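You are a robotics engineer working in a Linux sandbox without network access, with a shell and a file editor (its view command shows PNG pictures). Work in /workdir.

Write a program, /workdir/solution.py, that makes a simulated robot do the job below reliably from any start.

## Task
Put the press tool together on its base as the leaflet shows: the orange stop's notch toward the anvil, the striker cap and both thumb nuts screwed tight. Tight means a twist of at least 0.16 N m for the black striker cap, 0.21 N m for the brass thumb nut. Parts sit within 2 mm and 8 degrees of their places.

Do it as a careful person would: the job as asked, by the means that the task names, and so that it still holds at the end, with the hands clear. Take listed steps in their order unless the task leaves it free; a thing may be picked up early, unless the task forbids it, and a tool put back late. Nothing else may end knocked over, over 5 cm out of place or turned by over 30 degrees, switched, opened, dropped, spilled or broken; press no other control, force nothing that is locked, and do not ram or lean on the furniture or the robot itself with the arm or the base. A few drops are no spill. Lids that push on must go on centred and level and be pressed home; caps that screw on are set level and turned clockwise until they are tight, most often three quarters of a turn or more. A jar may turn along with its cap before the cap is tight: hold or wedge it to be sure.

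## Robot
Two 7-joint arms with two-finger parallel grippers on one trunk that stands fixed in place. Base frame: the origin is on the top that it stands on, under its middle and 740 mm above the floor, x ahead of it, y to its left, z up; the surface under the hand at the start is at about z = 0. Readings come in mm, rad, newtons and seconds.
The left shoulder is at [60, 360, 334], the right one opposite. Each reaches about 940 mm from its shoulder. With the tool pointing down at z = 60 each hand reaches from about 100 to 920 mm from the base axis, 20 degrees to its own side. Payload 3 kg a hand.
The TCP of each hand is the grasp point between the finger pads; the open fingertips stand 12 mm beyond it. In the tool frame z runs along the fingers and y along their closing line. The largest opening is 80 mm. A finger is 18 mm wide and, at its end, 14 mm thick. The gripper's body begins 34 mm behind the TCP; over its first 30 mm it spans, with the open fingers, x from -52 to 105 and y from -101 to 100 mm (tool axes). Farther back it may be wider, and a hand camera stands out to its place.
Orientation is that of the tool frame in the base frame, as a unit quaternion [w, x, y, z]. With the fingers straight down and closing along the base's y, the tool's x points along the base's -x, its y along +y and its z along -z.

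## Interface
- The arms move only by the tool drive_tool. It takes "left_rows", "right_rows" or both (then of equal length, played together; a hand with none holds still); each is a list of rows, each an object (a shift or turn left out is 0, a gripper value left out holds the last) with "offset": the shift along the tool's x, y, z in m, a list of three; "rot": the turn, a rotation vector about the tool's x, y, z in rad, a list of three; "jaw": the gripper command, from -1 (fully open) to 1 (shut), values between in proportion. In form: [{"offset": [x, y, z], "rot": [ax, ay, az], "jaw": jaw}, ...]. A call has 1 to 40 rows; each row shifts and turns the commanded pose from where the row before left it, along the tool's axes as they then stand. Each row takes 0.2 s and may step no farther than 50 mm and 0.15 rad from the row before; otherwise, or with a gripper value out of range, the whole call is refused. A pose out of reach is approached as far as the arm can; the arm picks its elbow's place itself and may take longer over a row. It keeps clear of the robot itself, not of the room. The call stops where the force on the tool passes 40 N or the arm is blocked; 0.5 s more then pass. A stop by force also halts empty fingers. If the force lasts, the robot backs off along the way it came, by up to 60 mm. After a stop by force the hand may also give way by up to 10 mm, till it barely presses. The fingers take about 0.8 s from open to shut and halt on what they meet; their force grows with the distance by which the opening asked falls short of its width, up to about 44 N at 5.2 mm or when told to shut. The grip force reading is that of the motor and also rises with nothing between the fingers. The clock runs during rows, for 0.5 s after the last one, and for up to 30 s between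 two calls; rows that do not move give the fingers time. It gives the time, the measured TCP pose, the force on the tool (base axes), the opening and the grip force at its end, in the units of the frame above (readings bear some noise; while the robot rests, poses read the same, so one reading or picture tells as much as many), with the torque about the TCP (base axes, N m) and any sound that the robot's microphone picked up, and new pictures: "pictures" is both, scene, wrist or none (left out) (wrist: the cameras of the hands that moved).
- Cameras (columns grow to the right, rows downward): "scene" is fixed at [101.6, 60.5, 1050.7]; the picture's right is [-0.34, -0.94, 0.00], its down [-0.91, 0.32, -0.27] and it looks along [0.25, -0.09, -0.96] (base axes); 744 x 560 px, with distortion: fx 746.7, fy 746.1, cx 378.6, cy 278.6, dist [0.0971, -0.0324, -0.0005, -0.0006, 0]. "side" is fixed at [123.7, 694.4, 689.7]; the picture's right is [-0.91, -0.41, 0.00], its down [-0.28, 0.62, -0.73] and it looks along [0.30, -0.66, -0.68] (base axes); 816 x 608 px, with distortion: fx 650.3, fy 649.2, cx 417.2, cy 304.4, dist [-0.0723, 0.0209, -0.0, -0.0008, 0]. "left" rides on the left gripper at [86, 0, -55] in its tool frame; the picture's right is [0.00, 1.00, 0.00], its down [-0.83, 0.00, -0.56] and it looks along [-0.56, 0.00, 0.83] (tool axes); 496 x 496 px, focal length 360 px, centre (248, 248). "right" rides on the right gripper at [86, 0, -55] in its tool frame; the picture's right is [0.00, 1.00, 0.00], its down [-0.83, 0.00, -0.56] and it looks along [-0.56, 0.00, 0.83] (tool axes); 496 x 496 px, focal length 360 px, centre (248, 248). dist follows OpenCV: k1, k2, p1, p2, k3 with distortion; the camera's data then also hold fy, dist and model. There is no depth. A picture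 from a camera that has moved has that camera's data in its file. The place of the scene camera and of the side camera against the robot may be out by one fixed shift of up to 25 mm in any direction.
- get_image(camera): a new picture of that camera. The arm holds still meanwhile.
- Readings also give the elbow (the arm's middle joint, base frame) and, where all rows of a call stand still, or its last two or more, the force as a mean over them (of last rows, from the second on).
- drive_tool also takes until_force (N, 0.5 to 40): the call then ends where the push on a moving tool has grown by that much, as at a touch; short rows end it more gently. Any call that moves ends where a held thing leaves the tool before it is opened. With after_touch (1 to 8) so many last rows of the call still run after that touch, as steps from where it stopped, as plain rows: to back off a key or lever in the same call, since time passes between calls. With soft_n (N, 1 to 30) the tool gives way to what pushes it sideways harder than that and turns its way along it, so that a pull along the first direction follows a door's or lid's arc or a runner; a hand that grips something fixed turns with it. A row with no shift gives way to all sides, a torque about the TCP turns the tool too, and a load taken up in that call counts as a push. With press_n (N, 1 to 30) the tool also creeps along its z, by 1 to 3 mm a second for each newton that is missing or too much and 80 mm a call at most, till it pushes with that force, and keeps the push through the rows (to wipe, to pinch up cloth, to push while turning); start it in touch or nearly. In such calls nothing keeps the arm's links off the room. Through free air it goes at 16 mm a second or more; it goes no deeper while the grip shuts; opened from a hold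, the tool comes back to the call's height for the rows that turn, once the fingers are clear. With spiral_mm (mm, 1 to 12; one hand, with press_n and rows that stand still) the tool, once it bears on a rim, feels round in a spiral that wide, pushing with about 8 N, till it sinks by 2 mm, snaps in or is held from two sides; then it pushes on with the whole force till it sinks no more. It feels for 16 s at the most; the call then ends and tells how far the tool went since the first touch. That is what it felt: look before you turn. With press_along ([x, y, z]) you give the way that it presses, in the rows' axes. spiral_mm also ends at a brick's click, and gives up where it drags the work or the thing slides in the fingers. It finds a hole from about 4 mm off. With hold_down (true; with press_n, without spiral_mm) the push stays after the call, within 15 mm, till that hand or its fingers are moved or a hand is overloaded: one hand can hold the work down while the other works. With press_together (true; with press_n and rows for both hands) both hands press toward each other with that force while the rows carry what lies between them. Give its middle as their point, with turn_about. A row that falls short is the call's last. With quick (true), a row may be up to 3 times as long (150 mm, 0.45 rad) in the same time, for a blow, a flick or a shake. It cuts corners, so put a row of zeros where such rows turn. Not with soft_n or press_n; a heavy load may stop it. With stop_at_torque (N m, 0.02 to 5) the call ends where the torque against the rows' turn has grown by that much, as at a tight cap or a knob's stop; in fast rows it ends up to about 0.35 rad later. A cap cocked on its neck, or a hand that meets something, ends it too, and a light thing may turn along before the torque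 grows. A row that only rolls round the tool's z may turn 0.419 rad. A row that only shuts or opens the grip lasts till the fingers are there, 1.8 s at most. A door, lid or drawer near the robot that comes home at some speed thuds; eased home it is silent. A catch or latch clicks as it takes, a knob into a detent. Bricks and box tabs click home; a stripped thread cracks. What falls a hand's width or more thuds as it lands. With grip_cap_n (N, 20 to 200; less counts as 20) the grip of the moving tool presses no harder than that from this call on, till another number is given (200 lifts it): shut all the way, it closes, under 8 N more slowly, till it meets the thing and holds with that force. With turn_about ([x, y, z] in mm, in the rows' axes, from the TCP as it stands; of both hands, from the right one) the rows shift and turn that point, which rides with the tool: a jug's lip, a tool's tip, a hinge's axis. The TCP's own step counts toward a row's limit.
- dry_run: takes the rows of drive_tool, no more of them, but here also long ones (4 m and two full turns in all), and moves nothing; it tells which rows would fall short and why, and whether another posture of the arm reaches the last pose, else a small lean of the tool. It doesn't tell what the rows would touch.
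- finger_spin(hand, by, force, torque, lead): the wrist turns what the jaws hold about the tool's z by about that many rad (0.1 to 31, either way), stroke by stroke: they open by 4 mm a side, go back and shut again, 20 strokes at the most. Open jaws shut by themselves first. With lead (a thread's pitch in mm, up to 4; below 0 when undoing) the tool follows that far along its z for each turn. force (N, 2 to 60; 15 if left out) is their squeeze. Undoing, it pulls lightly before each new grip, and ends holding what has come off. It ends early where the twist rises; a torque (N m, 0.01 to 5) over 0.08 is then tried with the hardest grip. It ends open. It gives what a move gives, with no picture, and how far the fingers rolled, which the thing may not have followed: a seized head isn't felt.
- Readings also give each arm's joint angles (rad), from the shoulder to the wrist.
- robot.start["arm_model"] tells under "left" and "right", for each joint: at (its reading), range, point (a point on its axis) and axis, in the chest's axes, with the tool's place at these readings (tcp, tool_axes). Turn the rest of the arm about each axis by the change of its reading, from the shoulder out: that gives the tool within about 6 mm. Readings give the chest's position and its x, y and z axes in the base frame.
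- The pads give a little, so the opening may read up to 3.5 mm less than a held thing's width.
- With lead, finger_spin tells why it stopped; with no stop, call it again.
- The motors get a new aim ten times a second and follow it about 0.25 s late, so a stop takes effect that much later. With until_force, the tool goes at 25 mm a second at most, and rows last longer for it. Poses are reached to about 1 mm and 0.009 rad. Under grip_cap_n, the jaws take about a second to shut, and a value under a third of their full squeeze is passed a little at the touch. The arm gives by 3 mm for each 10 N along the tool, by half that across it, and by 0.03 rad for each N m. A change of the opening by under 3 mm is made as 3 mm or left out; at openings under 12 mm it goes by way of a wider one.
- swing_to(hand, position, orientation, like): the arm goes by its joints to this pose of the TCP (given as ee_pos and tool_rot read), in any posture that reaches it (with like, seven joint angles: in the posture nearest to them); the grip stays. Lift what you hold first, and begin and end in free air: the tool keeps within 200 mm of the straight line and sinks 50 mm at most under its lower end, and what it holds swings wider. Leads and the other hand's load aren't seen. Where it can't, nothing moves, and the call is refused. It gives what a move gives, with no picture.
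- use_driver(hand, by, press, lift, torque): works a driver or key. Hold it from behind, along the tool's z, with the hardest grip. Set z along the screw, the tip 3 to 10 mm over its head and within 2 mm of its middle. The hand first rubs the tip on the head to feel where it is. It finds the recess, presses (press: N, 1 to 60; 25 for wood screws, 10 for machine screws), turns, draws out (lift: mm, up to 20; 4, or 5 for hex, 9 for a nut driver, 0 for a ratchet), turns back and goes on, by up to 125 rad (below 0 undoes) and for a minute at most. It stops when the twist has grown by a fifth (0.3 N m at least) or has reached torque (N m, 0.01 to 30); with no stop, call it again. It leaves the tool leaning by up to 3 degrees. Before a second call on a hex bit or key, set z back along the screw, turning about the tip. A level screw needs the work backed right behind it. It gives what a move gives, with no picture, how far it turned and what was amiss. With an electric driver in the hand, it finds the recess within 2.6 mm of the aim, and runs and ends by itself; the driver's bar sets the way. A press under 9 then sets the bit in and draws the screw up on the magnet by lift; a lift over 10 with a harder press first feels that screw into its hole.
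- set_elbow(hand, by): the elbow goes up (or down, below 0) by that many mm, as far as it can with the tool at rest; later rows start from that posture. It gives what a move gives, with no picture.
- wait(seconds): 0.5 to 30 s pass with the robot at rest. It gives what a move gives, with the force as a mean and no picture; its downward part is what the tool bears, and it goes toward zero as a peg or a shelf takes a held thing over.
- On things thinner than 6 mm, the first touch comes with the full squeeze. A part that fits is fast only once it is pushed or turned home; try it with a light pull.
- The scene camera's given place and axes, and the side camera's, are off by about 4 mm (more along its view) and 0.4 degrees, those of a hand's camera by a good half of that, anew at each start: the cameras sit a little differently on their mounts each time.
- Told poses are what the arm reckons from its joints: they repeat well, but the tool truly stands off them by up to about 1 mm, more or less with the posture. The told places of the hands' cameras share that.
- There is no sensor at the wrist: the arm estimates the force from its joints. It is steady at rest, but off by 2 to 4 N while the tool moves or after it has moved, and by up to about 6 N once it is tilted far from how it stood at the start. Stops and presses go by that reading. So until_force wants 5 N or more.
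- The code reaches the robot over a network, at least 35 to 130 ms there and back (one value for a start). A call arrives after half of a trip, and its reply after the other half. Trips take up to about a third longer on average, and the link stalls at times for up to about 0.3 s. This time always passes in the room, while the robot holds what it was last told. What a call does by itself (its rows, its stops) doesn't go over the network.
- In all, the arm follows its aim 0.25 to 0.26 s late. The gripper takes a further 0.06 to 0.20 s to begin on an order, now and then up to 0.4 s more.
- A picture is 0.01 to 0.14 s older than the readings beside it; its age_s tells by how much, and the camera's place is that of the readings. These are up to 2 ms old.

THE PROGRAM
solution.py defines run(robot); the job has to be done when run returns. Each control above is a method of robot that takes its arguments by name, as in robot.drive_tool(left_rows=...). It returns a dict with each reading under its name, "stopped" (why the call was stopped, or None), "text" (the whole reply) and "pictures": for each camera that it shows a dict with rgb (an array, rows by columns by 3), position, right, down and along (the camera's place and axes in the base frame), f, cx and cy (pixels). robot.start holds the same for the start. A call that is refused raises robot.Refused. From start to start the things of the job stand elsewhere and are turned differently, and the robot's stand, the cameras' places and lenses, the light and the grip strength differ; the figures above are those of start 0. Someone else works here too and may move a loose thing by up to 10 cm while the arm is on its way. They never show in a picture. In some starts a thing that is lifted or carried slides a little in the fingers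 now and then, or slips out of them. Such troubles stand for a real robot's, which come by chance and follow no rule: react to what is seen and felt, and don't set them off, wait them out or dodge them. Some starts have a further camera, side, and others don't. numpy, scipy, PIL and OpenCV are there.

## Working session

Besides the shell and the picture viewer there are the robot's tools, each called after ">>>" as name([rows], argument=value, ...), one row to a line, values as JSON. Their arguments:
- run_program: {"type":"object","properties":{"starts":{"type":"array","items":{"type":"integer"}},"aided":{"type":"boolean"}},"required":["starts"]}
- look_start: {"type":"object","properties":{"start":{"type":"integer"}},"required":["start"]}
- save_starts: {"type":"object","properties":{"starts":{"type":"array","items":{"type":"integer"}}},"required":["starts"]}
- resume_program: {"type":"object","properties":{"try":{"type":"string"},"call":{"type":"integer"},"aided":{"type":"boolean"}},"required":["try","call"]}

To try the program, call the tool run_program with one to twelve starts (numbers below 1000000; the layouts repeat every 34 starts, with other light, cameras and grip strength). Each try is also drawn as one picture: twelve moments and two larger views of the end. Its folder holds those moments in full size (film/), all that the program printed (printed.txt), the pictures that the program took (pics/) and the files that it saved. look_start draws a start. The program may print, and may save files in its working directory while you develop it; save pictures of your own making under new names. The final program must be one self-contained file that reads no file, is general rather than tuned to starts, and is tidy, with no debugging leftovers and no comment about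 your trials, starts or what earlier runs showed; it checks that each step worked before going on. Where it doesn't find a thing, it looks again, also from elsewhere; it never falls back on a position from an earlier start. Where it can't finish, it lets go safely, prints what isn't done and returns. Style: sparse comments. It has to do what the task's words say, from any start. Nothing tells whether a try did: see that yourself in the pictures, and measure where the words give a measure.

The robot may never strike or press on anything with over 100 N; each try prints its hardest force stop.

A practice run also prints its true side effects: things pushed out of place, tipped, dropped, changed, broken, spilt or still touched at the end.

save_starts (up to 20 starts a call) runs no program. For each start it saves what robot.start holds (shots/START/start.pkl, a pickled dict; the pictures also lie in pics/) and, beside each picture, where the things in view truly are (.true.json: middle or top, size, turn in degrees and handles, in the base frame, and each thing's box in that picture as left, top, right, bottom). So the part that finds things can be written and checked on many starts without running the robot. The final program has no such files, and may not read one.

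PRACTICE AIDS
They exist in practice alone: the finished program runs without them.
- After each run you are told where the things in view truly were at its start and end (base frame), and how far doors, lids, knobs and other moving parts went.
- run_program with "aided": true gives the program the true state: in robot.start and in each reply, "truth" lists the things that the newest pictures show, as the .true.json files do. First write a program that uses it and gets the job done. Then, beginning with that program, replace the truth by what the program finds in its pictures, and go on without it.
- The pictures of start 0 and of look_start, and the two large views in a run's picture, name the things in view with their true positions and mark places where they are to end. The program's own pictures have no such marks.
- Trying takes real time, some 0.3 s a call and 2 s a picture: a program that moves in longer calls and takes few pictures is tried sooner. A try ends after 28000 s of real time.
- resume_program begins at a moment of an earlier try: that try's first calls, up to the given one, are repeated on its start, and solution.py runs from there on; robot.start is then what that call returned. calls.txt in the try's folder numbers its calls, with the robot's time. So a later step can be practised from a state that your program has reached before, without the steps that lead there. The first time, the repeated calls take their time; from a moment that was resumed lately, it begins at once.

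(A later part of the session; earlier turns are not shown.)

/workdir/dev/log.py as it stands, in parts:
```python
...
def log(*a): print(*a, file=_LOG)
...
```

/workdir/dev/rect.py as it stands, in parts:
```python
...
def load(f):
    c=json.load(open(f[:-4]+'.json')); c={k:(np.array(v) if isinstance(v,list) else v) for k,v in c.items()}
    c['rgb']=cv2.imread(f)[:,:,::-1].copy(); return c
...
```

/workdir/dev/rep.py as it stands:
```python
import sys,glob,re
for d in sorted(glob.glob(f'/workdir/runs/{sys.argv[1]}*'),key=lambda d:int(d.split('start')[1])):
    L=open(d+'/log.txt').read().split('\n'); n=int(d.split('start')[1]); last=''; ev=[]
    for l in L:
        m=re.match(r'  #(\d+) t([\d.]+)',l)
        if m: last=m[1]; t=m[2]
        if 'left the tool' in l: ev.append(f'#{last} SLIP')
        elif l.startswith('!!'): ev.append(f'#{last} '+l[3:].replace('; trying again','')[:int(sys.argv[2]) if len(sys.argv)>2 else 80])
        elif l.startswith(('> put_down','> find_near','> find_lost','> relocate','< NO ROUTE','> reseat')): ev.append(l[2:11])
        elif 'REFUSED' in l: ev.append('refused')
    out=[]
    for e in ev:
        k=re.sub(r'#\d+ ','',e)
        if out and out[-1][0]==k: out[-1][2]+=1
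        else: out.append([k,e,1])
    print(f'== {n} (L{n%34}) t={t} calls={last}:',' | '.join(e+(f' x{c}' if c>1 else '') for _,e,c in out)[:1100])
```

```bash
cd /workdir; for s in 75 83; do echo == $s; grep -a DROP runs/023_start$s/log.txt | sed "s/'name': //; s/'size'.*'yaw'/ yaw/" | cut -c1-230; done
```

```text
== 75
DROP stop foot 112 tilt 0.0 -> {'orange back stop', 'centre': [217.0, -155.0, 6.0],  yaw: 179.0, 'tilt': 0, 'foot_top_z': [0.0, 12.0]} moved 26 calls 95 101
DROP nut foot 122 tilt 0.0 -> {'brass thumb nut', 'centre': [262.0, -20.0, 8.0],  yaw: 113.0, 'tilt': 0, 'foot_top_z': [0.0, 16.0]} moved 42 calls 123 131
DROP nut foot 82 tilt 0.0 -> {'brass thumb nut', 'centre': [358.0, -82.0, 8.0],  yaw: 19.0, 'tilt': 0, 'foot_top_z': [0.0, 16.0]} moved 43 calls 157 166
DROP cap foot 111 tilt 0.0 -> {'black striker cap', 'centre': [525.0, -271.0, 16.0],  yaw: 116.0, 'tilt': 0, 'foot_top_z': [0.0, 32.0]} moved 51 calls 185 192
DROP collar foot 146 tilt 0.0 -> {'black stop collar', 'centre': [421.0, -199.0, 13.0],  yaw: 37.0, 'tilt': 0, 'foot_top_z': [0.0, 26.0]} moved 44 calls 211 220
DROP spring foot 113 tilt 0.0 -> {'blue die spring', 'centre': [426.0, -456.0, 12.0],  yaw: -146.0, 'tilt': 90, 'foot_top_z': [-5.0, 29.0]} moved 67 calls 252 262
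DROP dowel foot 76 tilt 0.0 -> {'steel dowel', 'centre': [437.0, 221.0, 4.0],  yaw: -42.0, 'tilt': 90, 'foot_top_z': [-1.0, 9.0]} moved 57 calls 296 303
DROP dowel foot 99 tilt 0.0 -> {'steel dowel', 'centre': [318.0, -221.0, 4.0],  yaw: -3.0, 'tilt': 90, 'foot_top_z': [-1.0, 9.0]} moved 61 calls 325 332
DROP punch foot 136 tilt 0.0 -> {'steel punch', 'centre': [449.0, -111.0, 34.0],  yaw: -178.0, 'tilt': 0, 'foot_top_z': [0.0, 67.0]} moved 56 calls 351 359
DROP nut foot 80 tilt 0.0 -> {'brass thumb nut', 'centre': [208.0, -46.0, 8.0],  yaw: 0.0, 'tilt': 0, 'foot_top_z': [0.0, 16.0]} moved 40 calls 394 400
DROP anvil foot 104 tilt 0.0 -> {'brass anvil', 'centre': [280.0, -88.0, 15.0],  yaw: -28.0, 'tilt': 90, 'foot_top_z': [-5.0, 35.0]} moved 91 calls 421 427
DROP nut foot 76 tilt 0.0 -> {'brass thumb nut', 'centre': [416.0, -139.0, 8.0],  yaw: 15.0, 'tilt': 0, 'foot_top_z': [0.0, 16.0]} moved 50 calls 445 452
DROP cap foot 75 tilt 0.5 -> {'black striker cap', 'centre': [274.0, 254.0, 16.0],  yaw: 137.0, 'tilt': 180, 'foot_top_z': [0.0, 32.0]} moved 116 calls 473 479
DROP collar foot 118 tilt 0.0 -> {'black stop collar', 'centre': [467.0, -289.0, 13.0],  yaw: 165.0, 'tilt': 0, 'foot_top_z': [0.0, 26.0]} moved 30 calls 498 508
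DROP punch foot 78 tilt 0.8 -> {'steel punch', 'centre': [171.0, 531.0, 9.0],  yaw: -137.0, 'tilt': 86, 'foot_top_z': [-8.0, 25.0]} moved 367 calls 529 535
DROP nut foot 103 tilt 0.8 -> {'brass thumb nut', 'centre': [232.0, 113.0, 8.0],  yaw: 15.0, 'tilt': 0, 'foot_top_z': [0.0, 16.0]} moved 61 calls 557 564
DROP collar foot 104 tilt 0.8 -> {'black stop collar', 'centre': [382.0, -202.0, 12.0],  yaw: 10.0, 'tilt': 90, 'foot_top_z': [-5.0, 29.0]} moved 110 calls 594 600
== 83
DROP plate foot 124 tilt 0.0 -> {'red top plate', 'centre': [465.0, -137.0, 10.0],  yaw: -150.0, 'tilt': 0, 'foot_top_z': [0.0, 20.0]} moved 29 calls 52 60
DROP stripper foot 113 tilt 0.0 -> {'silver stripper plate', 'centre': [471.0, -866.0, 4.0],  yaw: -61.0, 'tilt': 0, 'foot_top_z': [0.0, 8.0]} moved 44 calls 81 88
DROP stop foot 113 tilt 0.0 -> {'orange back stop', 'centre': [507.0, 21.0, 6.0],  yaw: 120.0, 'tilt': 0, 'foot_top_z': [0.0, 12.0]} moved 44 calls 108 116
DROP nut foot 106 tilt 0.0 -> {'brass thumb nut', 'centre': [398.0, -98.0, 8.0],  yaw: 38.0, 'tilt': 0, 'foot_top_z': [0.0, 16.0]} moved 47 calls 139 147
DROP nut foot 143 tilt 0.0 -> {'brass thumb nut', 'centre': [446.0, -7.0, 8.0],  yaw: 113.0, 'tilt': 0, 'foot_top_z': [0.0, 16.0]} moved 28 calls 182 190
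DROP collar foot 96 tilt 0.0 -> {'black stop collar', 'centre': [248.0, -30.0, 13.0],  yaw: 7.0, 'tilt': 0, 'foot_top_z': [0.0, 26.0]} moved 56 calls 211 219
DROP collar foot 103 tilt 0.0 -> {'black stop collar', 'centre': [469.0, -290.0, 13.0],  yaw: 168.0, 'tilt': 0, 'foot_top_z': [0.0, 26.0]} moved 44 calls 241 250
DROP punch foot 81 tilt 0.0 -> {'steel punch', 'centre': [286.0, -83.0, 34.0],  yaw: 138.0, 'tilt': 0, 'foot_top_z': [0.0, 67.0]} moved 45 calls 372 379
DROP dowel foot 145 tilt 0.0 -> {'steel dowel', 'centre': [367.0, -254.0, 4.0],  yaw: -72.0, 'tilt': 90, 'foot_top_z': [0.0, 9.0]} moved 18 calls 402 410
DROP dowel foot 111 tilt 0.0 -> {'steel dowel', 'centre': [367.0, -57.0, 4.0],  yaw: 84.0, 'tilt': 90, 'foot_top_z': [-1.0, 10.0]} moved 17 calls 430 438
DROP stripper foot 100 tilt 0.5 -> {'silver stripper plate', 'centre': [506.0, -874.0, 4.0],  yaw: -59.0, 'tilt': 0, 'foot_top_z': [0.0, 8.0]} moved 34 calls 467 473
DROP stop foot 83 tilt 0.0 -> {'orange back stop', 'centre': [461.0, -368.0, 6.0],  yaw: -60.0, 'tilt': 0, 'foot_top_z': [0.0, 12.0]} moved 20 calls 493 499
DROP nut foot 130 tilt 0.8 -> {'brass thumb nut', 'centre': [446.0, -7.0, 8.0],  yaw: 113.0, 'tilt': 0, 'foot_top_z': [0.0, 16.0]} moved 88 calls 516 524
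DROP collar foot 126 tilt 0.5 -> {'black stop collar', 'centre': [274.0, -122.0, 13.0],  yaw: -78.0, 'tilt': 0, 'foot_top_z': [0.0, 26.0]} moved 119 calls 551 557
DROP collar foot 141 tilt 0.0 -> {'black stop collar', 'centre': [312.0, -47.0, 12.0],  yaw: -120.0, 'tilt': 90, 'foot_top_z': [-5.0, 29.0]} moved 64 calls 574 582
DROP punch foot 141 tilt 0.8 -> {'steel punch', 'centre': [524.0, 56.0, 9.0],  yaw: 95.0, 'tilt': 86, 'foot_top_z': [-8.0, 25.0]} moved 50 calls 599 606
DROP plate foot 146 tilt 0.0 -> {'red top plate', 'centre': [209.0, -925.0, 10.0],  yaw: 28.0, 'tilt': 0, 'foot_top_z': [0.0, 20.0]} moved 18 calls 627 634
DROP cap foot 131 tilt 0.0 -> {'black striker cap', 'centre': [451.0, -111.0, 16.0],  yaw: 166.0, 'tilt': 0, 'foot_top_z': [0.0, 32.0]} moved 34 calls 668 676
DROP stripper foot 133 tilt 0.5 -> {'silver stripper plate', 'centre': [510.0, -860.0, 4.0],  yaw: -65.0, 'tilt': 0, 'foot_top_z': [0.0, 8.0]} moved 35 calls 709 715
DROP stop foot 78 tilt 0.0 -> {'orange back stop', 'centre': [434.0, -306.0, 6.0],  yaw: -120.0, 'tilt': 0, 'foot_top_z': [0.0, 12.0]} moved 47 calls 732 739
DROP nut foot 99 tilt 0.5 -> {'brass thumb nut', 'centre': [370.0, -107.0, 8.0],  yaw: 154.0, 'tilt': 0, 'foot_top_z': [0.0, 16.0]} moved 143 calls 758 766
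DROP collar foot 115 tilt 0.0 -> {'black stop collar', 'centre': [445.0, -40.0, 13.0],  yaw: -21.0, 'tilt': 0, 'foot_top_z': [0.0, 26.0]} moved 43 calls 787 795
```

```bash
cd /workdir; cat > dev/crops.py <<'E'
import sys,re,glob,pickle,cv2,numpy as np,ast
rows=[]
for s in (75,83):
    for l in open(f'/workdir/runs/023_start{s}/log.txt'):
        if l.startswith('DROP') and 'calls' in l:
            t=ast.literal_eval(l[l.index('{'):l.rindex('}')+1]); a,b=map(int,l.split('calls')[1].split())
            if t['tilt']<10: continue
            ims=[]
            for f in sorted(glob.glob(f'/workdir/runs/023_start{s}/rec/*')):
                n=int(f.split('/')[-1][:4])
                if a<n<=b:
                    c,p,r,T=pickle.load(open(f,'rb')); im=cv2.imdecode(p['rgb'],1)[:,:,::-1]
                    d=np.array(t['centre'])-p['position']; R=np.c_[p['right'],p['down'],p['along']]; v=d@R; u=v[:2]/v[2]*p['f']+(p['cx'],p['cy'])
                    ims.append(cv2.resize(cv2.getRectSubPix(np.ascontiguousarray(im),(100,100),tuple(u)),None,fx=2,fy=2,interpolation=cv2.INTER_CUBIC))
            while len(ims)<3: ims.append(np.zeros((200,200,3),np.uint8))
            rows.append(np.hstack(ims[:3]))
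while len(rows)%2: rows.append(rows[0]*0)
cv2.imwrite('/workdir/view/a.png',np.vstack([np.hstack(rows[i:i+2]) for i in range(0,len(rows),2)]))
E
python3 dev/crops.py
```

```text
(no output)
```

View /workdir/view/a.png

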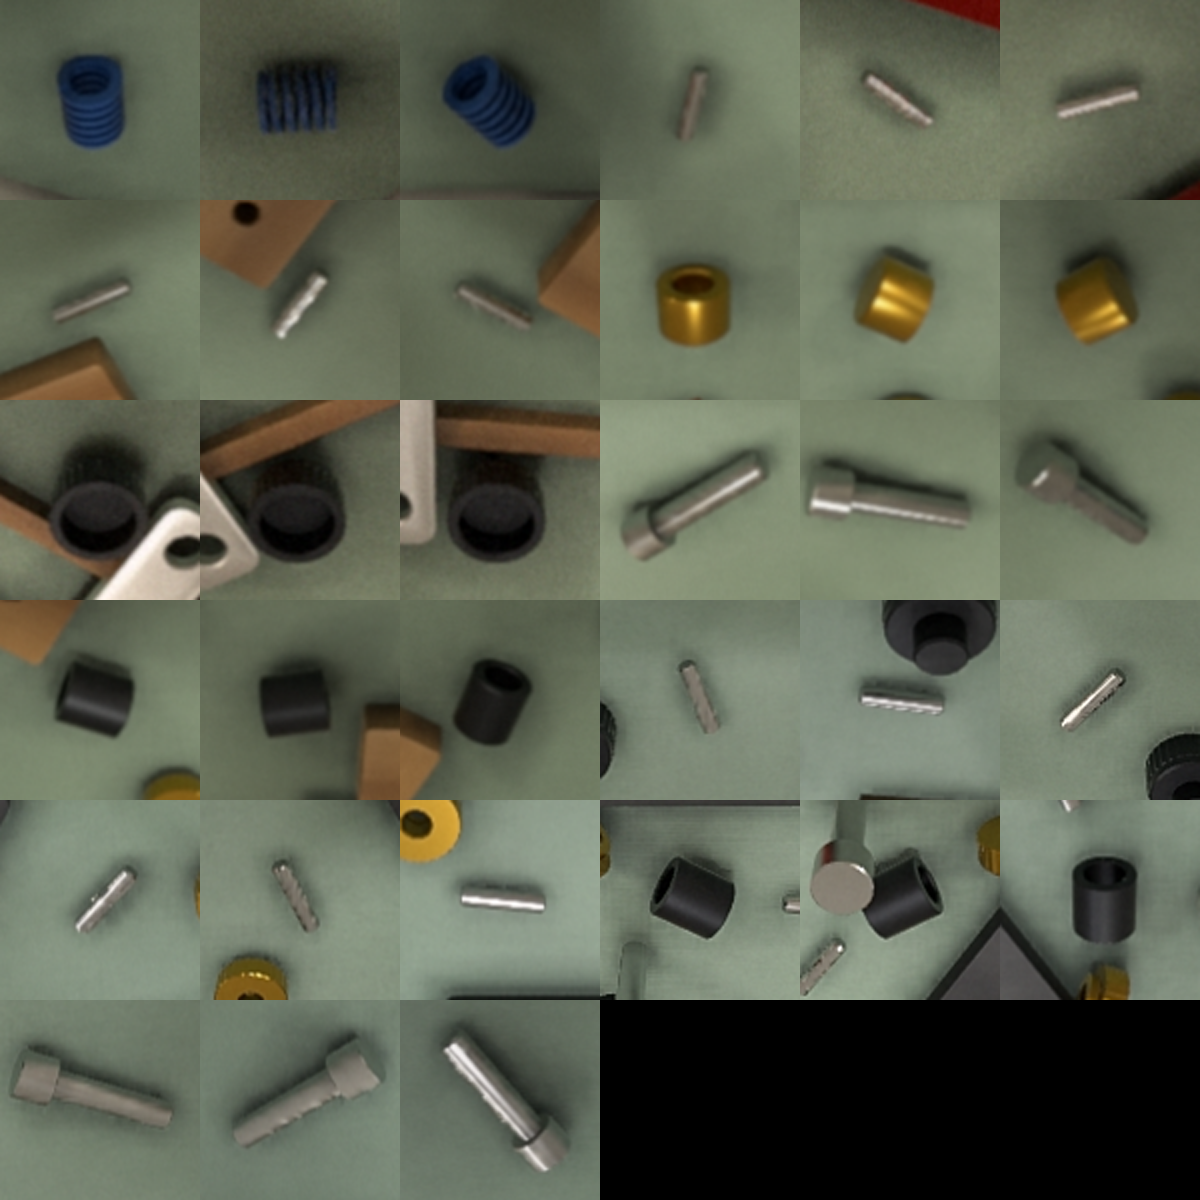

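```bash
cd /workdir; ls runs | tr '\n' ' '; echo; python3 dev/rep.py 015 60; for d in runs/01[0-5]*; do grep -a -B3 "left the tool" $d/log.txt | cut -c1-170 | sed "s|^|${d#runs/} |" ; done | head -70
```

```text
003_start4 004_start4 005_start4 006_start5 007_start0 007_start4 008_start2 009_start0 009_start3 009_start9 010_start9 011_start34 011_start35 011_start36 011_start37 011_start38 011_start39 011_start40 011_start41 011_start42 011_start43 011_start44 011_start45 012_start0 012_start1 012_start3 012_start4 012_start8 012_start9 013_start2 014_start2 015_start68 015_start70 015_start72 015_start75 015_start76 015_start81 015_start82 015_start83 015_start89 015_start90 015_start91 015_start99 016_start2 017_start90 018_start90 019_start90 020_start90 021_start75 022_start75 023_start75 023_start83 
== 68 (L0) t=631.9 calls=322: find_near | #157 no hand can take the stripper | find_near | #166 no hand can take the stripper | find_lost | find_near x2 | #182 no hand can take the stripper | find_lost | find_near | #213 no hand can take the stripper | find_lost | find_near | #244 no hand can take the stripper | find_lost | find_near | #274 no hand can take the stripper | find_lost | find_near | #304 no hand can take the stripper | find_lost | find_near x2 | #319 no hand can take the stripper | #321 Giving up: the stripper could not be put in its place | #322 Not done: stripper, spring, spring, plate, punch, cap, nut, 
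== 70 (L2) t=591.0 calls=440: refused x4 | #48 the right arm finds no clear way | refused x4 | #54 the right arm finds no clear way | put_down  x2 | find_near | find_lost | find_near | refused x4 | #355 the right arm finds no clear way | refused x4 | #361 the right arm finds no clear way | refused x4 | #367 the right arm finds no clear way | refused x4 | #373 the right arm finds no clear way | refused x4 | #379 the right arm finds no clear way | refused x4 | #385 the right arm finds no clear way | refused x4 | #391 the right arm finds no clear way | refused x4 | #397 the right arm finds no clear way | refused x4 | #403 the right arm finds no clear way | refused x4 | #409 the right arm finds no clear way | refused x4 | #415 the right arm finds no clear way | refused x4 | #421 the right arm finds no clear way | refused x4 | #427 the right arm finds no clear way | refused x4 | #433 the right arm finds no clear way | #438 Giving up: the cap could not be put in its place | #440 Not done: cap, nut, nut
== 72 (L4) t=423.6 calls=313: find_near | refused x4 | #211 the left arm finds no clear way | refused x4 | #239 the left arm finds no clear way | refused x4 | #241 the left arm finds no clear way | put_down  | refused x4 | #247 the left arm finds no clear way | put_down  | refused x4 | #253 the left arm finds no clear way | put_down  | refused x4 | #258 the left arm finds no clear way | put_down  | refused x4 | #263 the left arm finds no clear way | put_down  | refused x4 | #268 the left arm finds no clear way | put_down  | refused x4 | #273 the left arm finds no clear way | put_down  | refused x4 | #278 the left arm finds no clear way | put_down  | refused x4 | #283 the left arm finds no clear way | put_down  | refused x4 | #288 the left arm finds no clear way | put_down  | refused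 x4 | #293 the left arm finds no clear way | put_down  | refused x4 | #298 the left arm finds no clear way | put_down  | refused x4 | #303 the left arm finds no clear way | put_down  | refused x4 | #308 the left arm finds no clear way | #313 Giving up: the plate could not be put in its place | put_down  | refused x4 | #313 the left arm
== 75 (L7) t=905.8 calls=596: #156 the fingers did not get round the stripper: stopped in row 1 | #260 the punch did not go in x2 | put_down  | #596 The press tool is together.
== 76 (L8) t=777.4 calls=539: refused x4 | #173 the right arm finds no clear way | #539 The press tool is together.
== 81 (L13) t=858.8 calls=603: #205 SLIP | #205 the spring is not in the fingers | find_lost | #603 The press tool is together.
== 82 (L14) t=905.1 calls=686: find_near x3 | #244 SLIP x2 | find_lost | #686 The press tool is together.
== 83 (L15) t=403.8 calls=242: find_near | #112 SLIP x2 | find_lost | #130 the stop is not in the fingers | #132 SLIP | find_lost | #154 SLIP x2 | find_lost | #177 the stop is not in the fingers | find_lost | #205 SLIP | #205 the stop is not in the fingers | find_lost | refused x4 | #229 the right arm finds no clear way | #234 Giving up: the stop could not be put in its place | put_down  | #242 Not done: stop, collar, collar, stripper, spring, spring, pl
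== 89 (L21) t=350.4 calls=241: find_near | refused x4 | #163 the left arm finds no clear way | refused x4 | #169 the left arm finds no clear way | put_down  | refused x4 | #175 the left arm finds no clear way | put_down  | refused x4 | #181 the left arm finds no clear way | put_down  | refused x4 | #186 the left arm finds no clear way | put_down  | refused x4 | #191 the left arm finds no clear way | put_down  | refused x4 | #196 the left arm finds no clear way | put_down  | refused x4 | #201 the left arm finds no clear way | put_down  | refused x4 | #206 the left arm finds no clear way | put_down  | refused x4 | #211 the left arm finds no clear way | put_down  | refused x4 | #216 the left arm finds no clear way | put_down  | refused x4 | #221 the left arm finds no clear way | put_down  | refused x4 | #226 the left arm finds no clear way | put_down  | refused x4 | #231 the left arm finds no clear way | put_down  | refused x4 | #236 the left arm finds no clear way | #241 Giving up: the stripper could not be put in its place | put_down  | refused x4 | #241 the left arm finds no clear way | #241 Not done: stripper, sp
== 90 (L22) t=1048.7 calls=784: refused x4 | #44 the left arm finds no clear way | refused x4 | #50 the left arm finds no clear way | put_down  | refused x4 | #120 the right arm finds no clear way | find_near | refused x4 | #232 the right arm finds no clear way | #537 SLIP | #537 the nut is not in the fingers | find_lost | find_near x5 | #602 the nut is not in the fingers | find_lost | #784 The press tool is together.
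== 91 (L23) t=748.0 calls=562: find_near | refused x4 | #219 the left arm finds no clear way | #228 the left hand did not get through: fell short | refused | #562 The press tool is together.
== 99 (L31) t=712.5 calls=586: refused x4 | #139 the right arm finds no clear way | refused x4 | #145 the right arm finds no clear way | put_down  | refused x4 | #507 the right arm finds no clear way | refused x4 | #516 the right arm finds no clear way | put_down  | refused x4 | #521 the right arm finds no clear way | put_down  | refused x4 | #526 the right arm finds no clear way | put_down  | refused x4 | #531 the right arm finds no clear way | put_down  | refused x4 | #536 the right arm finds no clear way | put_down  | refused x4 | #541 the right arm finds no clear way | put_down  | refused x4 | #546 the right arm finds no clear way | put_down  | refused x4 | #551 the right arm finds no clear way | put_down  | refused x4 | #556 the right arm finds no clear way | put_down  | refused x4 | #561 the right arm finds no clear way | put_down  | refused x4 | #566 the right arm finds no clear way | put_down  | refused x4 | #571 the right arm finds no clear way | put_down  | refused x4 | #576 the right arm finds no clear way | put_down  | refused x4 | #581 the right arm finds no clear way | #586 Giving up: the nut could n
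012_start8   #69 pic right
012_start8 < find_load -> None <dowel [222.1  78.4  59.7] tilt 0 s0.00 sh0.15 n38 t0.00 c0.19 err [ 0.1  0.4 28.7] true tilt 0> 0.0s
012_start8 < find_base -> True <base [208.6 119.2  60.8] tilt 0 s0.68 sh0.90 n267 t0.85 c0.05 err [-0.4  0.2 -0.2] true tilt 0> 0.2s
012_start8   #70 t158.4 drive r [222.4  78.2  71.8] F [ 1.  -2.6 -0.6] Tz -0.09 gap 0.0 34.4  the held thing left the tool; the commanded pose is now the  
012_start8 !! the right hand did not get through: stopped in row 1 (right hand): the held thing left the tool; the commanded pose is now the measured one; trying again
015_start81   #203 pic left
015_start81 < find_part -> True <spring [ 366.  -182.6   16. ] tilt 0 s0.59 sh0.59 n90 t0.99 c0.00 err [-1.  -0.6  0. ] true tilt 0> 0.1s
015_start81   #204 t327.3 drive l [ 366.  -182.5   31.9] F [-0.1 -1.   1.7] Tz 0.17 gap 25.4 28.6   
015_start81   #205 t328.5 drive l [ 365.7 -182.6   91.7] F [ 1.6 -0.6 -1.3] Tz -0.14 gap 0.0 22.4  the held thing left the tool; the commanded pose is now the  
015_start82   #242 t352.7 drive l [ 219.7 -324.1   86.2] F [-1.8 -0.1 -1.2] Tz -0.25 gap 25.2 23.7   
015_start82 > deliver left seat:plate
015_start82   #243 t355.0 swing l [ 220.  -173.4  121.8] F [-1.3  0.  -1.3] Tz -0.24 gap 25.2 24.1   
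015_start82   #244 t356.8 swing l [ 307.8 -204.   102.3] F [-2.   1.   0.5] Tz -0.18 gap 0.0 17.7  the held thing left the tool; the commanded pose is now the  
015_start82 !! the left arm was stopped on its way: stopped (left hand): the held thing left the tool; the commanded pose is now the measured one; trying again
015_start83   #110 t188.6 drive r [ 481.7 -378.5   14.2] F [-0.3 -1.4  0.5] Tz -0.04 gap 71.3 22.7   
015_start83   #111 t189.8 drive r [ 481.4 -378.1   73.7] F [-0.1 -1.1 -0.8] Tz 0.03 gap 71.3 22.2   
015_start83 > deliver right seat:stop
015_start83   #112 t192.0 swing r [ 437.3 -483.7  194.6] F [1.3 0.  0.4] Tz -0.02 gap 18.9 0.1  the held thing left the tool; the commanded pose is now the  ['heard: thud']
015_start83 !! the right arm was stopped on its way: stopped (right hand): the held thing left the tool; the commanded pose is now the measured one; trying again
015_start83 --
015_start83 !! the stop is not in the fingers; trying again
015_start83 > recover
015_start83   #131 t226.3 wait r [ 422.5 -458.4   73.9] F [ 0.7 -0.9 -0.3] Tz -0.02 gap 0.0 18.6 {'seconds': 1.0}  
015_start83   #132 t226.9 drive r [ 422.6 -458.6   75. ] F [ 0.9 -0.7  0.1] Tz -0.02 gap 0.0 18.1 {'until_force': 20} the held thing left the tool; the commanded pose is now the  
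015_start83 --
015_start83   #152 t257.8 drive r [ 430.9 -449.5   14.1] F [ 0.4 -0.7  0.7] Tz 0.06 gap 71.3 22.8   
015_start83   #153 t259.0 drive r [ 430.3 -449.5   74. ] F [ 0.3  0.  -0.3] Tz -0.1 gap 71.3 22.9   
015_start83 > deliver right seat:stop
015_start83   #154 t260.6 swing r [ 469.6 -446.3   91.7] F [ 1.2 -0.6  0.9] Tz 0.0 gap 28.8 0.2  the held thing left the tool; the commanded pose is now the  
015_start83 !! the right arm was stopped on its way: stopped (right hand): the held thing left the tool; the commanded pose is now the measured one; trying again
015_start83 --
015_start83 < find_part -> True <stop [ 457.5 -441.2    6. ] tilt 0 s0.28 sh0.28 n121 t0.62 c0.03 err [-2.5  1.8 -5. ] true tilt 90> 0.1s
015_start83   #203 t342.5 drive r [ 440.2 -457.3   14.1] F [0.  0.8 0.5] Tz 0.0 gap 44.0 0.0   
015_start83   #204 t343.8 drive r [ 440.1 -456.9   13.8] F [0.3 0.  0.2] Tz 0.11 gap 11.9 22.9   
015_start83   #205 t345.2 drive r [ 439.6 -456.4   74. ] F [-0.2 -0.4  0.1] Tz -0.05 gap 0.0 18.2  the held thing left the tool; the commanded pose is now the  
015_start90 < find_part -> True <nut [384.2 -42.7   8. ] tilt 0 s0.77 sh0.77 n78 t0.94 c0.02 err [ 0.2 -0.7  0. ] true tilt 0> 0.1s
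015_start90   #535 t741.7 drive r [384.3 -42.4  18.1] F [ 1.1 -1.1  0.3] Tz 0.12 gap 53.7 0.1   
015_start90   #536 t742.9 drive r [384.3 -42.4  18.1] F [ 1.  -0.9  0.4] Tz 0.13 gap 29.1 42.1   
015_start90   #537 t744.3 drive r [384.2 -42.6  78.1] F [ 1.1 -0.6 -0.6] Tz -0.1 gap 0.0 32.9  the held thing left the tool; the commanded pose is now the  grep: runs/013_start2/log.txt: No such file or directory
grep: runs/014_start2/log.txt: No such file or directory
```

```bash
cd /workdir; cat dev/ed.py dev/dry.py dev/blind.py dev/oracle.py dev/tplate.py; sed -n 1,200p dev/fake.py; for d in runs/015*; do grep -a "< height_over_seat" $d/log.txt; done | awk '{print $5, $4}' | sort | awk '{a[$1]=a[$1]" "$2} END{for(k in a) print k, a[k]}'
```

```text
def sub(p,*pairs):
    p='/workdir/'+p; s=open(p).read()
    for a,b in pairs:
        assert s.count(a)==1,(p,a,s.count(a))
        s=s.replace(a,b)
    open(p,'w').write(s)
def between(p,a,b,new):
    p='/workdir/'+p; s=open(p).read(); i=s.index(a); j=s.index(b,i) if b else len(s)
    open(p,'w').write(s[:i]+new+s[j:])
import sys,os,time; sys.path[:0]=['/workdir/dev','/workdir']
n=int(sys.argv[1]); d=f'/tmp/dry/{n}'; os.system(f'rm -rf {d}'); os.makedirs(d); os.chdir(d)
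from fake import *
cv2.setNumThreads(1)
import solution
solution.Hand.calibrate=lambda *a:None
hook=None
if len(sys.argv)>2: import hooks; hook=getattr(hooks,sys.argv[2])()
f=Fake(n,hook); t=time.time()
import io,contextlib
out=io.StringIO()
with contextlib.redirect_stdout(out): solution.run(f)
L=open('log.txt').read()
print(n,'%.0fs'%(time.time()-t),'swings',f.swings,'rests',L.count('> put_down'),'picks',L.count('> pick'),out.getvalue().replace('\n',' | ')[-400:])
# planning only: true things, no pictures
import sys,os,time; sys.path[:0]=['/workdir/dev','/workdir']
from fake import *
os.makedirs("/tmp/dry/x",exist_ok=True); os.chdir("/tmp/dry/x")
import fake, solution as S, io, contextlib
def blind(n,hook=None):
    d=f'/tmp/dry/b{n}'; os.makedirs(d,exist_ok=True); S._LOG=open(d+'/log.txt','w',buffering=1)
    Fake.get_image=lambda s,camera:{'pictures':{camera:None}}
    f=Fake(n,hook)
    class P:
        tool=None
        def without(s,*a): return s
    def pic(h,data=None): p=P(); p.tool=h.pose; return p
    S.Hand.picture=pic
    def stock(job):
        job.room.right_wall=f.wall+0.; job.room.back_wall=690. if n in(4,13,27,28) else 740.
        job.room.things=[S.Thing(t.kind,S.Pose(t.pose.pos,t.pose.rot),2.5) for t in f.W]
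        for l in job.room.of('leaflet'): l.doubt=12.; job.room.things.append(S.leaflet_stand(l))
        job.base.doubt=1.
        for h in job.rig.hands: h.shift(max(370-h.pose.pos[2],0)*UP)
    S.Job.take_stock=stock; S.Job.find_base=lambda *a:True; S.Job.find_part=lambda *a,**k:True; S.Job.find_load=lambda *a:True; S.Job.inspect=lambda *a:None
    S.Job.gone=lambda *a:[]; S.Job.height_over_seat=lambda j,p,s,e:e; S.Job.refit_near=lambda *a:None
    def hopeless(j,*a): raise S.Hopeless('search')
    S.Job.find_near=S.Job.find_lost=hopeless
    t=time.time(); out=io.StringIO()
    with contextlib.redirect_stdout(out): S.run(f)
    L=open(d+'/log.txt').read()
    import re
    costs=[sum(map(float,re.findall(r'leg\(\w+ ([\d.]+)',l)))+float(re.search(r'grip\([\d.]+ ([\d.]+)',l)[1]) for l in L.split('\n') if l.startswith('> pick')]
    print(n,'%.0fs'%(time.time()-t),'swings',f.swings,'rests',L.count('> put_down'),'picks',L.count('> pick'),'worst %.1f'%max(costs),'refused',L.count('REFUSED'),out.getvalue().replace('\n',' | ')[-300:],flush=True)
if __name__=='__main__':
    os.makedirs('/tmp/dry/x',exist_ok=True); os.chdir('/tmp/dry/x')
    for n in sys.argv[1:]: blind(int(n))
import sys; sys.path.insert(0,'/workdir/dev')
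from fake import *
S0=start(2); arms={h:Arm(S0['arm_model'][h],S0['chest position']) for h in('left','right')}
arm,other=arms['right'],arms['left']
room=Room(); room.right_wall=-5000; room.back_wall=5000
qo=np.array(S0['left_joint angles'])*other.signs
OWN=Obstacles([arm_mount(arm.shoulder,0.)]); OTH=Obstacles([arm_mount(other.shoulder,0.)]); MS=Obstacles([Thing('m',t.pose,0.,t.shape) for t in MAST])
def feats(tool,gap=42):
    b=lambda O,B:O.gap(tool(B[:,:3])[None],B[:,3])[0]
    F=finger_balls(gap); f=dict(own=b(OWN,HAND_BODY),ownf=b(OWN,F),mast=b(MS,HAND_BODY),mastf=b(MS,F),oth=b(OTH,HAND_BODY),othf=b(OTH,F))
    q=arm.postures(tool,.03); q=q[(arm.slack(q)>.05)&(q[:,3]>.62)]
    if not len(q): f['arm']=-99; return f,q
    P=Planner(arm,room,other,qo); g=P.arm_gap(q); f['arm']=g.max(); return f,q[g.argmax()]
if __name__=='__main__':
    import sol; sol.FAR=60.
    OWN=Obstacles([arm_mount(arm.shoulder,0.)]); OTH=Obstacles([arm_mount(other.shoulder,0.)]); MS=Obstacles([Thing('m',t.pose,0.,t.shape) for t in MAST])
    rng=np.random.default_rng(1); want=dict(own=130,ownf=40,mast=110,mastf=30,oth=70,othf=20,arm=130); out=[]
    import time; t0=time.time()
    while any(want.values()) and time.time()-t0<400:
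        c=rng.choice([k for k,v in want.items() if v]); ctr=dict(o=arm.shoulder,m=vec(0,0,0),a=arm.shoulder)[c[0]] if c[:2]!='ot' else other.shoulder
        R=rng.uniform(60,260) if c[-1]!='f' else rng.uniform(60,135); phi=rng.uniform(-1.4,1.4) if c[:2]!='ot' else rng.uniform(-1.6,.2)
        z=rng.choice([20,25,35,65,110,130,160]) if c[-1]!='f' else rng.choice([20,25,35,65]); lean=rng.choice([0,0,.35,-.3,-.5,.6,.85,1.05,-.7])
        tool=Pose((ctr[0]+R*np.cos(phi),ctr[1]+R*np.sin(phi),z),rot_z(rng.uniform(0,6.3))@TOOL_DOWN@rot_y(lean))
        O=dict(own=OWN,mas=MS,oth=OTH).get(c[:3]); B=finger_balls(42) if c[-1]=='f' else HAND_BODY
        if O:
            g=O.gap(tool(B[:,:3])[None],B[:,3])[0]
            if not (0<g<(50 if c=='oth' else 38 if c[-1]!='f' else 25)): continue
        f,q=feats(tool); ok=dict(own=26 if c=='ownf' else 35,ownf=10,mast=25,mastf=10,oth=40 if c=='othf' else 47,othf=15,arm=0)
        if all(f[k]>ok[k] for k in ok if k!=c) and (c!='arm' or -28<f['arm']<6): want[c]-=1; out.append((c,tool.pos,tool.rot,lean,f,q))
    print(want); pickle.dump(out,open('/tmp/queries.pkl','wb'))
import sys,time; sys.path.insert(0,'/workdir/dev')
from tw import *
import sol
cv2.setNumThreads(1)
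for run in sys.argv[1:]:
    L=open(f'/workdir/runs/{run}/log.txt').read().split('< inventory')[0]
    import re; ns=[int(x) for x in re.findall(r'#(\d+) pic',L)]
    rig,pics=pictures(run,ns); T=all_truth(pics); out=[]
    for kind,name in (('plate','red top plate'),('stripper','silver stripper plate')):
        t=[t for t in T if t['name']==name]
        if not t: continue
        t=t[0]; c=np.array(t['centre']); t0=time.time()
        g=candidates(kind,pics,c[:2]-40,c[:2]+40,1)[0]
        s=best_sighting(kind,g,pics)
        out.append(f"{kind} true z{c[2]:.0f} tilt {t.get('tilt')} | err {(s.middle-c).round(1)} tilt {np.degrees(s.pose.tilt):.0f} s{s.score:.2f} {time.time()-t0:.1f}s")
    print(run,'   '.join(out),flush=True)
# stand-in for the robot: kinematics, flat-shaded pictures, grasping; no contact physics
from tw import *
COL={'base':(185,185,172),'anvil':(190,150,50),'nut':(190,150,50),'dowel':(190,190,178),'stop':(230,110,25),'collar':(30,32,30),'cap':(34,34,36),'spring':(35,55,95),'stripper':(205,205,190),'plate':(170,25,20),'punch':(190,190,178),'block':(160,120,78),'rack':(150,112,75),'leaflet':(210,208,195)}
def rawtruth(n):
    T=things(n)
    for run in glob.glob(f'/workdir/runs/01[1-3]_start{n+34}'):
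        for f in glob.glob(run+'/rec/*.pkl'):
            for t in pickle.load(open(f,'rb'))[3] or []:
                if not any(o['name']==t['name'] and np.linalg.norm(np.subtract(o['centre'],t['centre']))<5 for o in T): T.append(t)
    if n in LEAF and not any('press tool leaflet'==t['name'] for t in T): T.append({'name':'press tool leaflet','centre':[*LEAF[n],133],'yaw':-90})
    return T
def world(n):
    R=[t for t in rawtruth(n) if t['name'] in KIND]; W=true_things(R)
    for t,r in zip(W,R):
        if t.kind=='plate' and r.get('tilt'):
            rest=[o for o in W if o.kind in('rack','stop')]; best=None
            ring=np.concatenate([SHAPES['plate'].solids[0].outline(4.0)[0]*k for k in(1,.6,.2)])
            for a in np.arange(0,6.28,.05):
                rot=from_rotvec(np.radians(r['tilt'])*vec(np.cos(a),np.sin(a),0))@rot_z(np.radians(r['yaw'])); P=Pose(r['centre']-rot@(10*UP),rot); pts=P(ring)
                e=abs(pts[:,2].min())+abs(min([o.shape.distance(o.pose.inverse()(pts)).min() for o in rest]+[9]))
                if best is None or e<best[0]: best=e,P
            t.pose=best[1]
    if not any(t.kind=='block' for t in W):
        a,b=[t for t in W if t.kind=='dowel']; W.append(Thing('block',flat_pose(*a.pose((46,0,0))[:2],0,a.pose.yaw)))
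    return W
class Fake:
    class Refused(Exception): pass
    def __init__(s,n,hook=None):
        s.start=dict(start(n)); s.r={k:v for k,v in s.start.items() if k!='pictures'}; s.wall=WALL[n]; s.W=world(n); s.hook=hook
        s.arms={h:Arm(s.start['arm_model'][h],s.start['chest position']) for h in('left','right')}
        s.q={h:np.array(s.start[h+'_joint angles'])*s.arms[h].signs for h in s.arms}; s.swings=0; s.held={}; s.turned={}; s.worst=99
        s.base=[t for t in s.W if t.kind=='base'][0]
        s.start['pictures']={h:s.get_image(h)['pictures'][h] for h in s.arms}
    def tool(s,h): return s.arms[h].tool(s.q[h])
    def reply(s,stopped=None):
        for h,a in s.arms.items():
            P=s.tool(h); s.r[h+'_ee_pos']=P.pos; s.r[h+'_tool_rot']=np.roll(Rotation.from_matrix(P.rot).as_quat(),1); s.r[h+'_joint angles']=s.q[h]*a.signs
            if h in s.held: s.held[h][0].pose=P@s.held[h][1]
        if s.hook: s.hook(s)
        return dict(s.r,stopped=stopped)
    def swing_to(s,hand,position,orientation,like):
        s.q[hand]=np.array(like)*s.arms[hand].signs; s.swings+=1; return s.reply()
    def floor(s,t):
        l=s.base.pose.inverse()(t.pose.pos)
        for seat in leaflet_seats():
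            if seat.kind==t.kind and np.linalg.norm((l-seat.pose.pos)[:2])<3:
                return seat.pose.pos[2]+(max(seat.drops[0]-s.turned.get(t,0)*THREAD_LEAD,0) if seat.torque else 0),seat
        return 0,None
    def jaw(s,h,gap):
        P=s.tool(h)
        if gap<5 and h not in s.held:
            for t in sorted(s.W,key=lambda t:t.kind!='cap'):
                if t.kind in GRIPS:
                    pts=P(np.array([(x,y,z) for y in np.arange(-40,40,.25) for x,z in((0,0),(0,5),(0,10),(-6,8),(6,8))]))
                    ins=(t.shape.distance(t.pose.inverse()(pts))<0).reshape(-1,5).any(1)
                    if ins.any() and abs(np.flatnonzero(ins).mean()-160)<16: s.held[h]=t,P.inverse()@t.pose; s.r[h+'_finger_gap']=ins.sum()/4-1.2; s.r[h+'_grip_force']=30; return
        elif gap>5 and h in s.held:
            t=s.held.pop(h)[0]; t.pose=flat_pose(*t.pose.pos[:2],s.floor(t)[0],t.pose.yaw)
        if h not in s.held: s.r[h+'_finger_gap']=gap
    def drive_tool(s,left_rows=None,right_rows=None,**kw):
        h='left' if left_rows else 'right'; a=s.arms[h]; P=s.tool(h); s.r[h+'_torque']=[0,0,0]
        for row in left_rows or right_rows:
            turn=np.array(row.get('rot',(0,0,0)),float)
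            if np.linalg.norm(turn)>(.15 if np.abs(turn[:2]).max()>1e-9 else .419) or np.linalg.norm(row.get('offset',0))>.05: raise s.Refused('row too long')
            Q=P@Pose(np.array(row.get('offset',(0,0,0)))*1000,from_rotvec(turn)); stop=None
            if h in s.held:
                t,rel=s.held[h]; z,seat=s.floor(t); low=(Q@rel).pos[2]-z
                if seat and seat.torque and -(P.rot@turn)[2]>.01 and low<12:
                    if z<=seat.pose.pos[2]:
                        s.r[h+'_torque']=[0,0,.45]
                        if 'stop_at_torque' in kw: return s.reply('torque')
                    s.turned[t]=s.turned.get(t,0)-(P.rot@turn)[2]
                elif low<0 and 'until_force' in kw: Q=Q.moved(-low*UP); stop='force'
            P=Q; s.q[h]=a.follow(s.q[h][None],P)[0][0]; s.reply()
            if 'jaw' in row: s.jaw(h,40*(1-row['jaw']))
            if stop: return s.reply(stop)
        return s.reply()
    def get_image(s,camera):
        C=s.tool(camera)@CAMERA_MOUNT; im=np.full((992,992,3),(190,180,165),np.uint8); inv=C.inverse()
        def px(p):
            l=inv(p); return np.int32(np.clip(l[:,:2]/np.maximum(l[:,2:],5)*720+495.5,-9000,9000)*16),l[:,2].min()>5
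        for x in range(-110,740,50):
            for y in range(s.wall,1000,50):
                u,ok=px(np.array([(x,y,0),(x+50,y,0),(x+50,y+50,0),(x,y+50,0)],float))
                if ok: cv2.fillConvexPoly(im,u,(125,140,118),8,4)
        for t,so in sorted([(t,so) for t in s.W for so in t.shape.solids],key=lambda a:(a[0].pose((0,0,a[1].z1 if a[1].z1<100 else 60 if a[1].z1<110 else 121))[2]+a[0].shape.height*.01)):
            ring=so.outline(2.0)[0]; top,ok=px(t.pose(ring+so.z1*UP)); z0=so.z0
            if t.kind=='base' and z0==24: z0=max([24]+[o.pose.pos[2]+o.shape.height for o in s.W if o.kind=='collar' and np.linalg.norm((o.pose.pos-t.pose(so.centre))[:2])<3 and o.pose.pos[2]<30])
            cut=max(z0,(24 if s.floor(t)[1] else 20 if t.kind=='dowel' and abs(t.pose.pos[2]-6)<1 else 0)-t.pose.pos[2]) if t.kind in('anvil','dowel') else z0
            bot,ok2=px(t.pose(ring+cut*UP))
            if ok and ok2:
                c=np.array(COL[t.kind],float); k=.8 if so.z1<100 else .72
                cv2.fillConvexPoly(im,cv2.convexHull(np.r_[top,bot]),tuple(c*k),8,4); cv2.fillConvexPoly(im,top,tuple(c*(1 if so.z1<100 else 1.15)),8,4)
                for pts,_ in t.shape.marks:
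                    if abs(pts[0,2]-so.z1)<.1: cv2.fillPoly(im,[px(t.pose(pts))[0]],tuple(c*.7),8,4)
        rgb=cv2.resize(im,(496,496),interpolation=cv2.INTER_AREA)
        truth=[{'name':[k for k,v in KIND.items() if v==t.kind][0],'centre':t.middle,'tilt':round(np.degrees(t.pose.tilt))} for t in s.W]
        return {'pictures':{camera:dict(rgb=rgb,f=360.,cx=248.,cy=248.,position=C.pos,right=C.rot[:,0],down=C.rot[:,1],along=C.rot[:,2])},'truth':truth}
    def wait(s,**kw): return s.reply()
<stripper  -0.23 -0.35 0.14 0.31 0.37 0.52 0.62 0.66 0.78
<collar  -0.37 -0.46 -0.53 -0.59 -0.95 -0.97 -1.02 -1.04 -1.08 -1.34 -1.74 0.16 0.19 0.20 0.33 0.36 0.45 0.49 0.52 0.60 0.91 1.05
<stop  -0.12 -0.25 -0.32 -0.34 -0.49 -0.53 -0.69 0.01 0.15 0.28 0.62
<punch  0.17 0.46 0.55 0.89 0.89 0.93 1.45 1.82
<plate  -0.04 -0.04 -0.19 -0.34 -0.36 -0.37 -0.42 0.29
<cap  -0.70 -0.90 -1.05 -1.11 -1.34 -1.49 2.83 2.94 3.23 3.24 3.38 3.46 3.71 3.73 3.83
<nut  -0.04 -0.17 -0.18 -0.24 -0.35 -0.39 -0.46 -0.48 -0.49 -0.52 -0.79 0.11 0.14 6.99 8.36 8.57 8.76 8.79 8.82 8.92 9.02 9.03 9.16 9.17 9.27 9.42
<dowel  -0.06 -0.09 -0.10 -0.25 -0.26 -0.45 -0.47 -0.49 -0.52 -0.55 -0.61 -0.64 -0.64 -0.80 -1.48 -1.55 -1.56 -1.60 -1.73 -1.74 -2.28 0.12 0.29 0.53
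<spring  -0.04 -0.17 -0.43 -0.53 -0.70 -1.07 -1.14 -1.15 -1.23 -1.36 -1.36 -1.41 -1.42 -1.60 -1.69 -1.79 -1.81 -2.15
<anvil  -0.11 -0.15 -0.25 -0.26 -0.29 -0.60 -0.65 -1.31 -1.68 0.03 0.26 0.41
```

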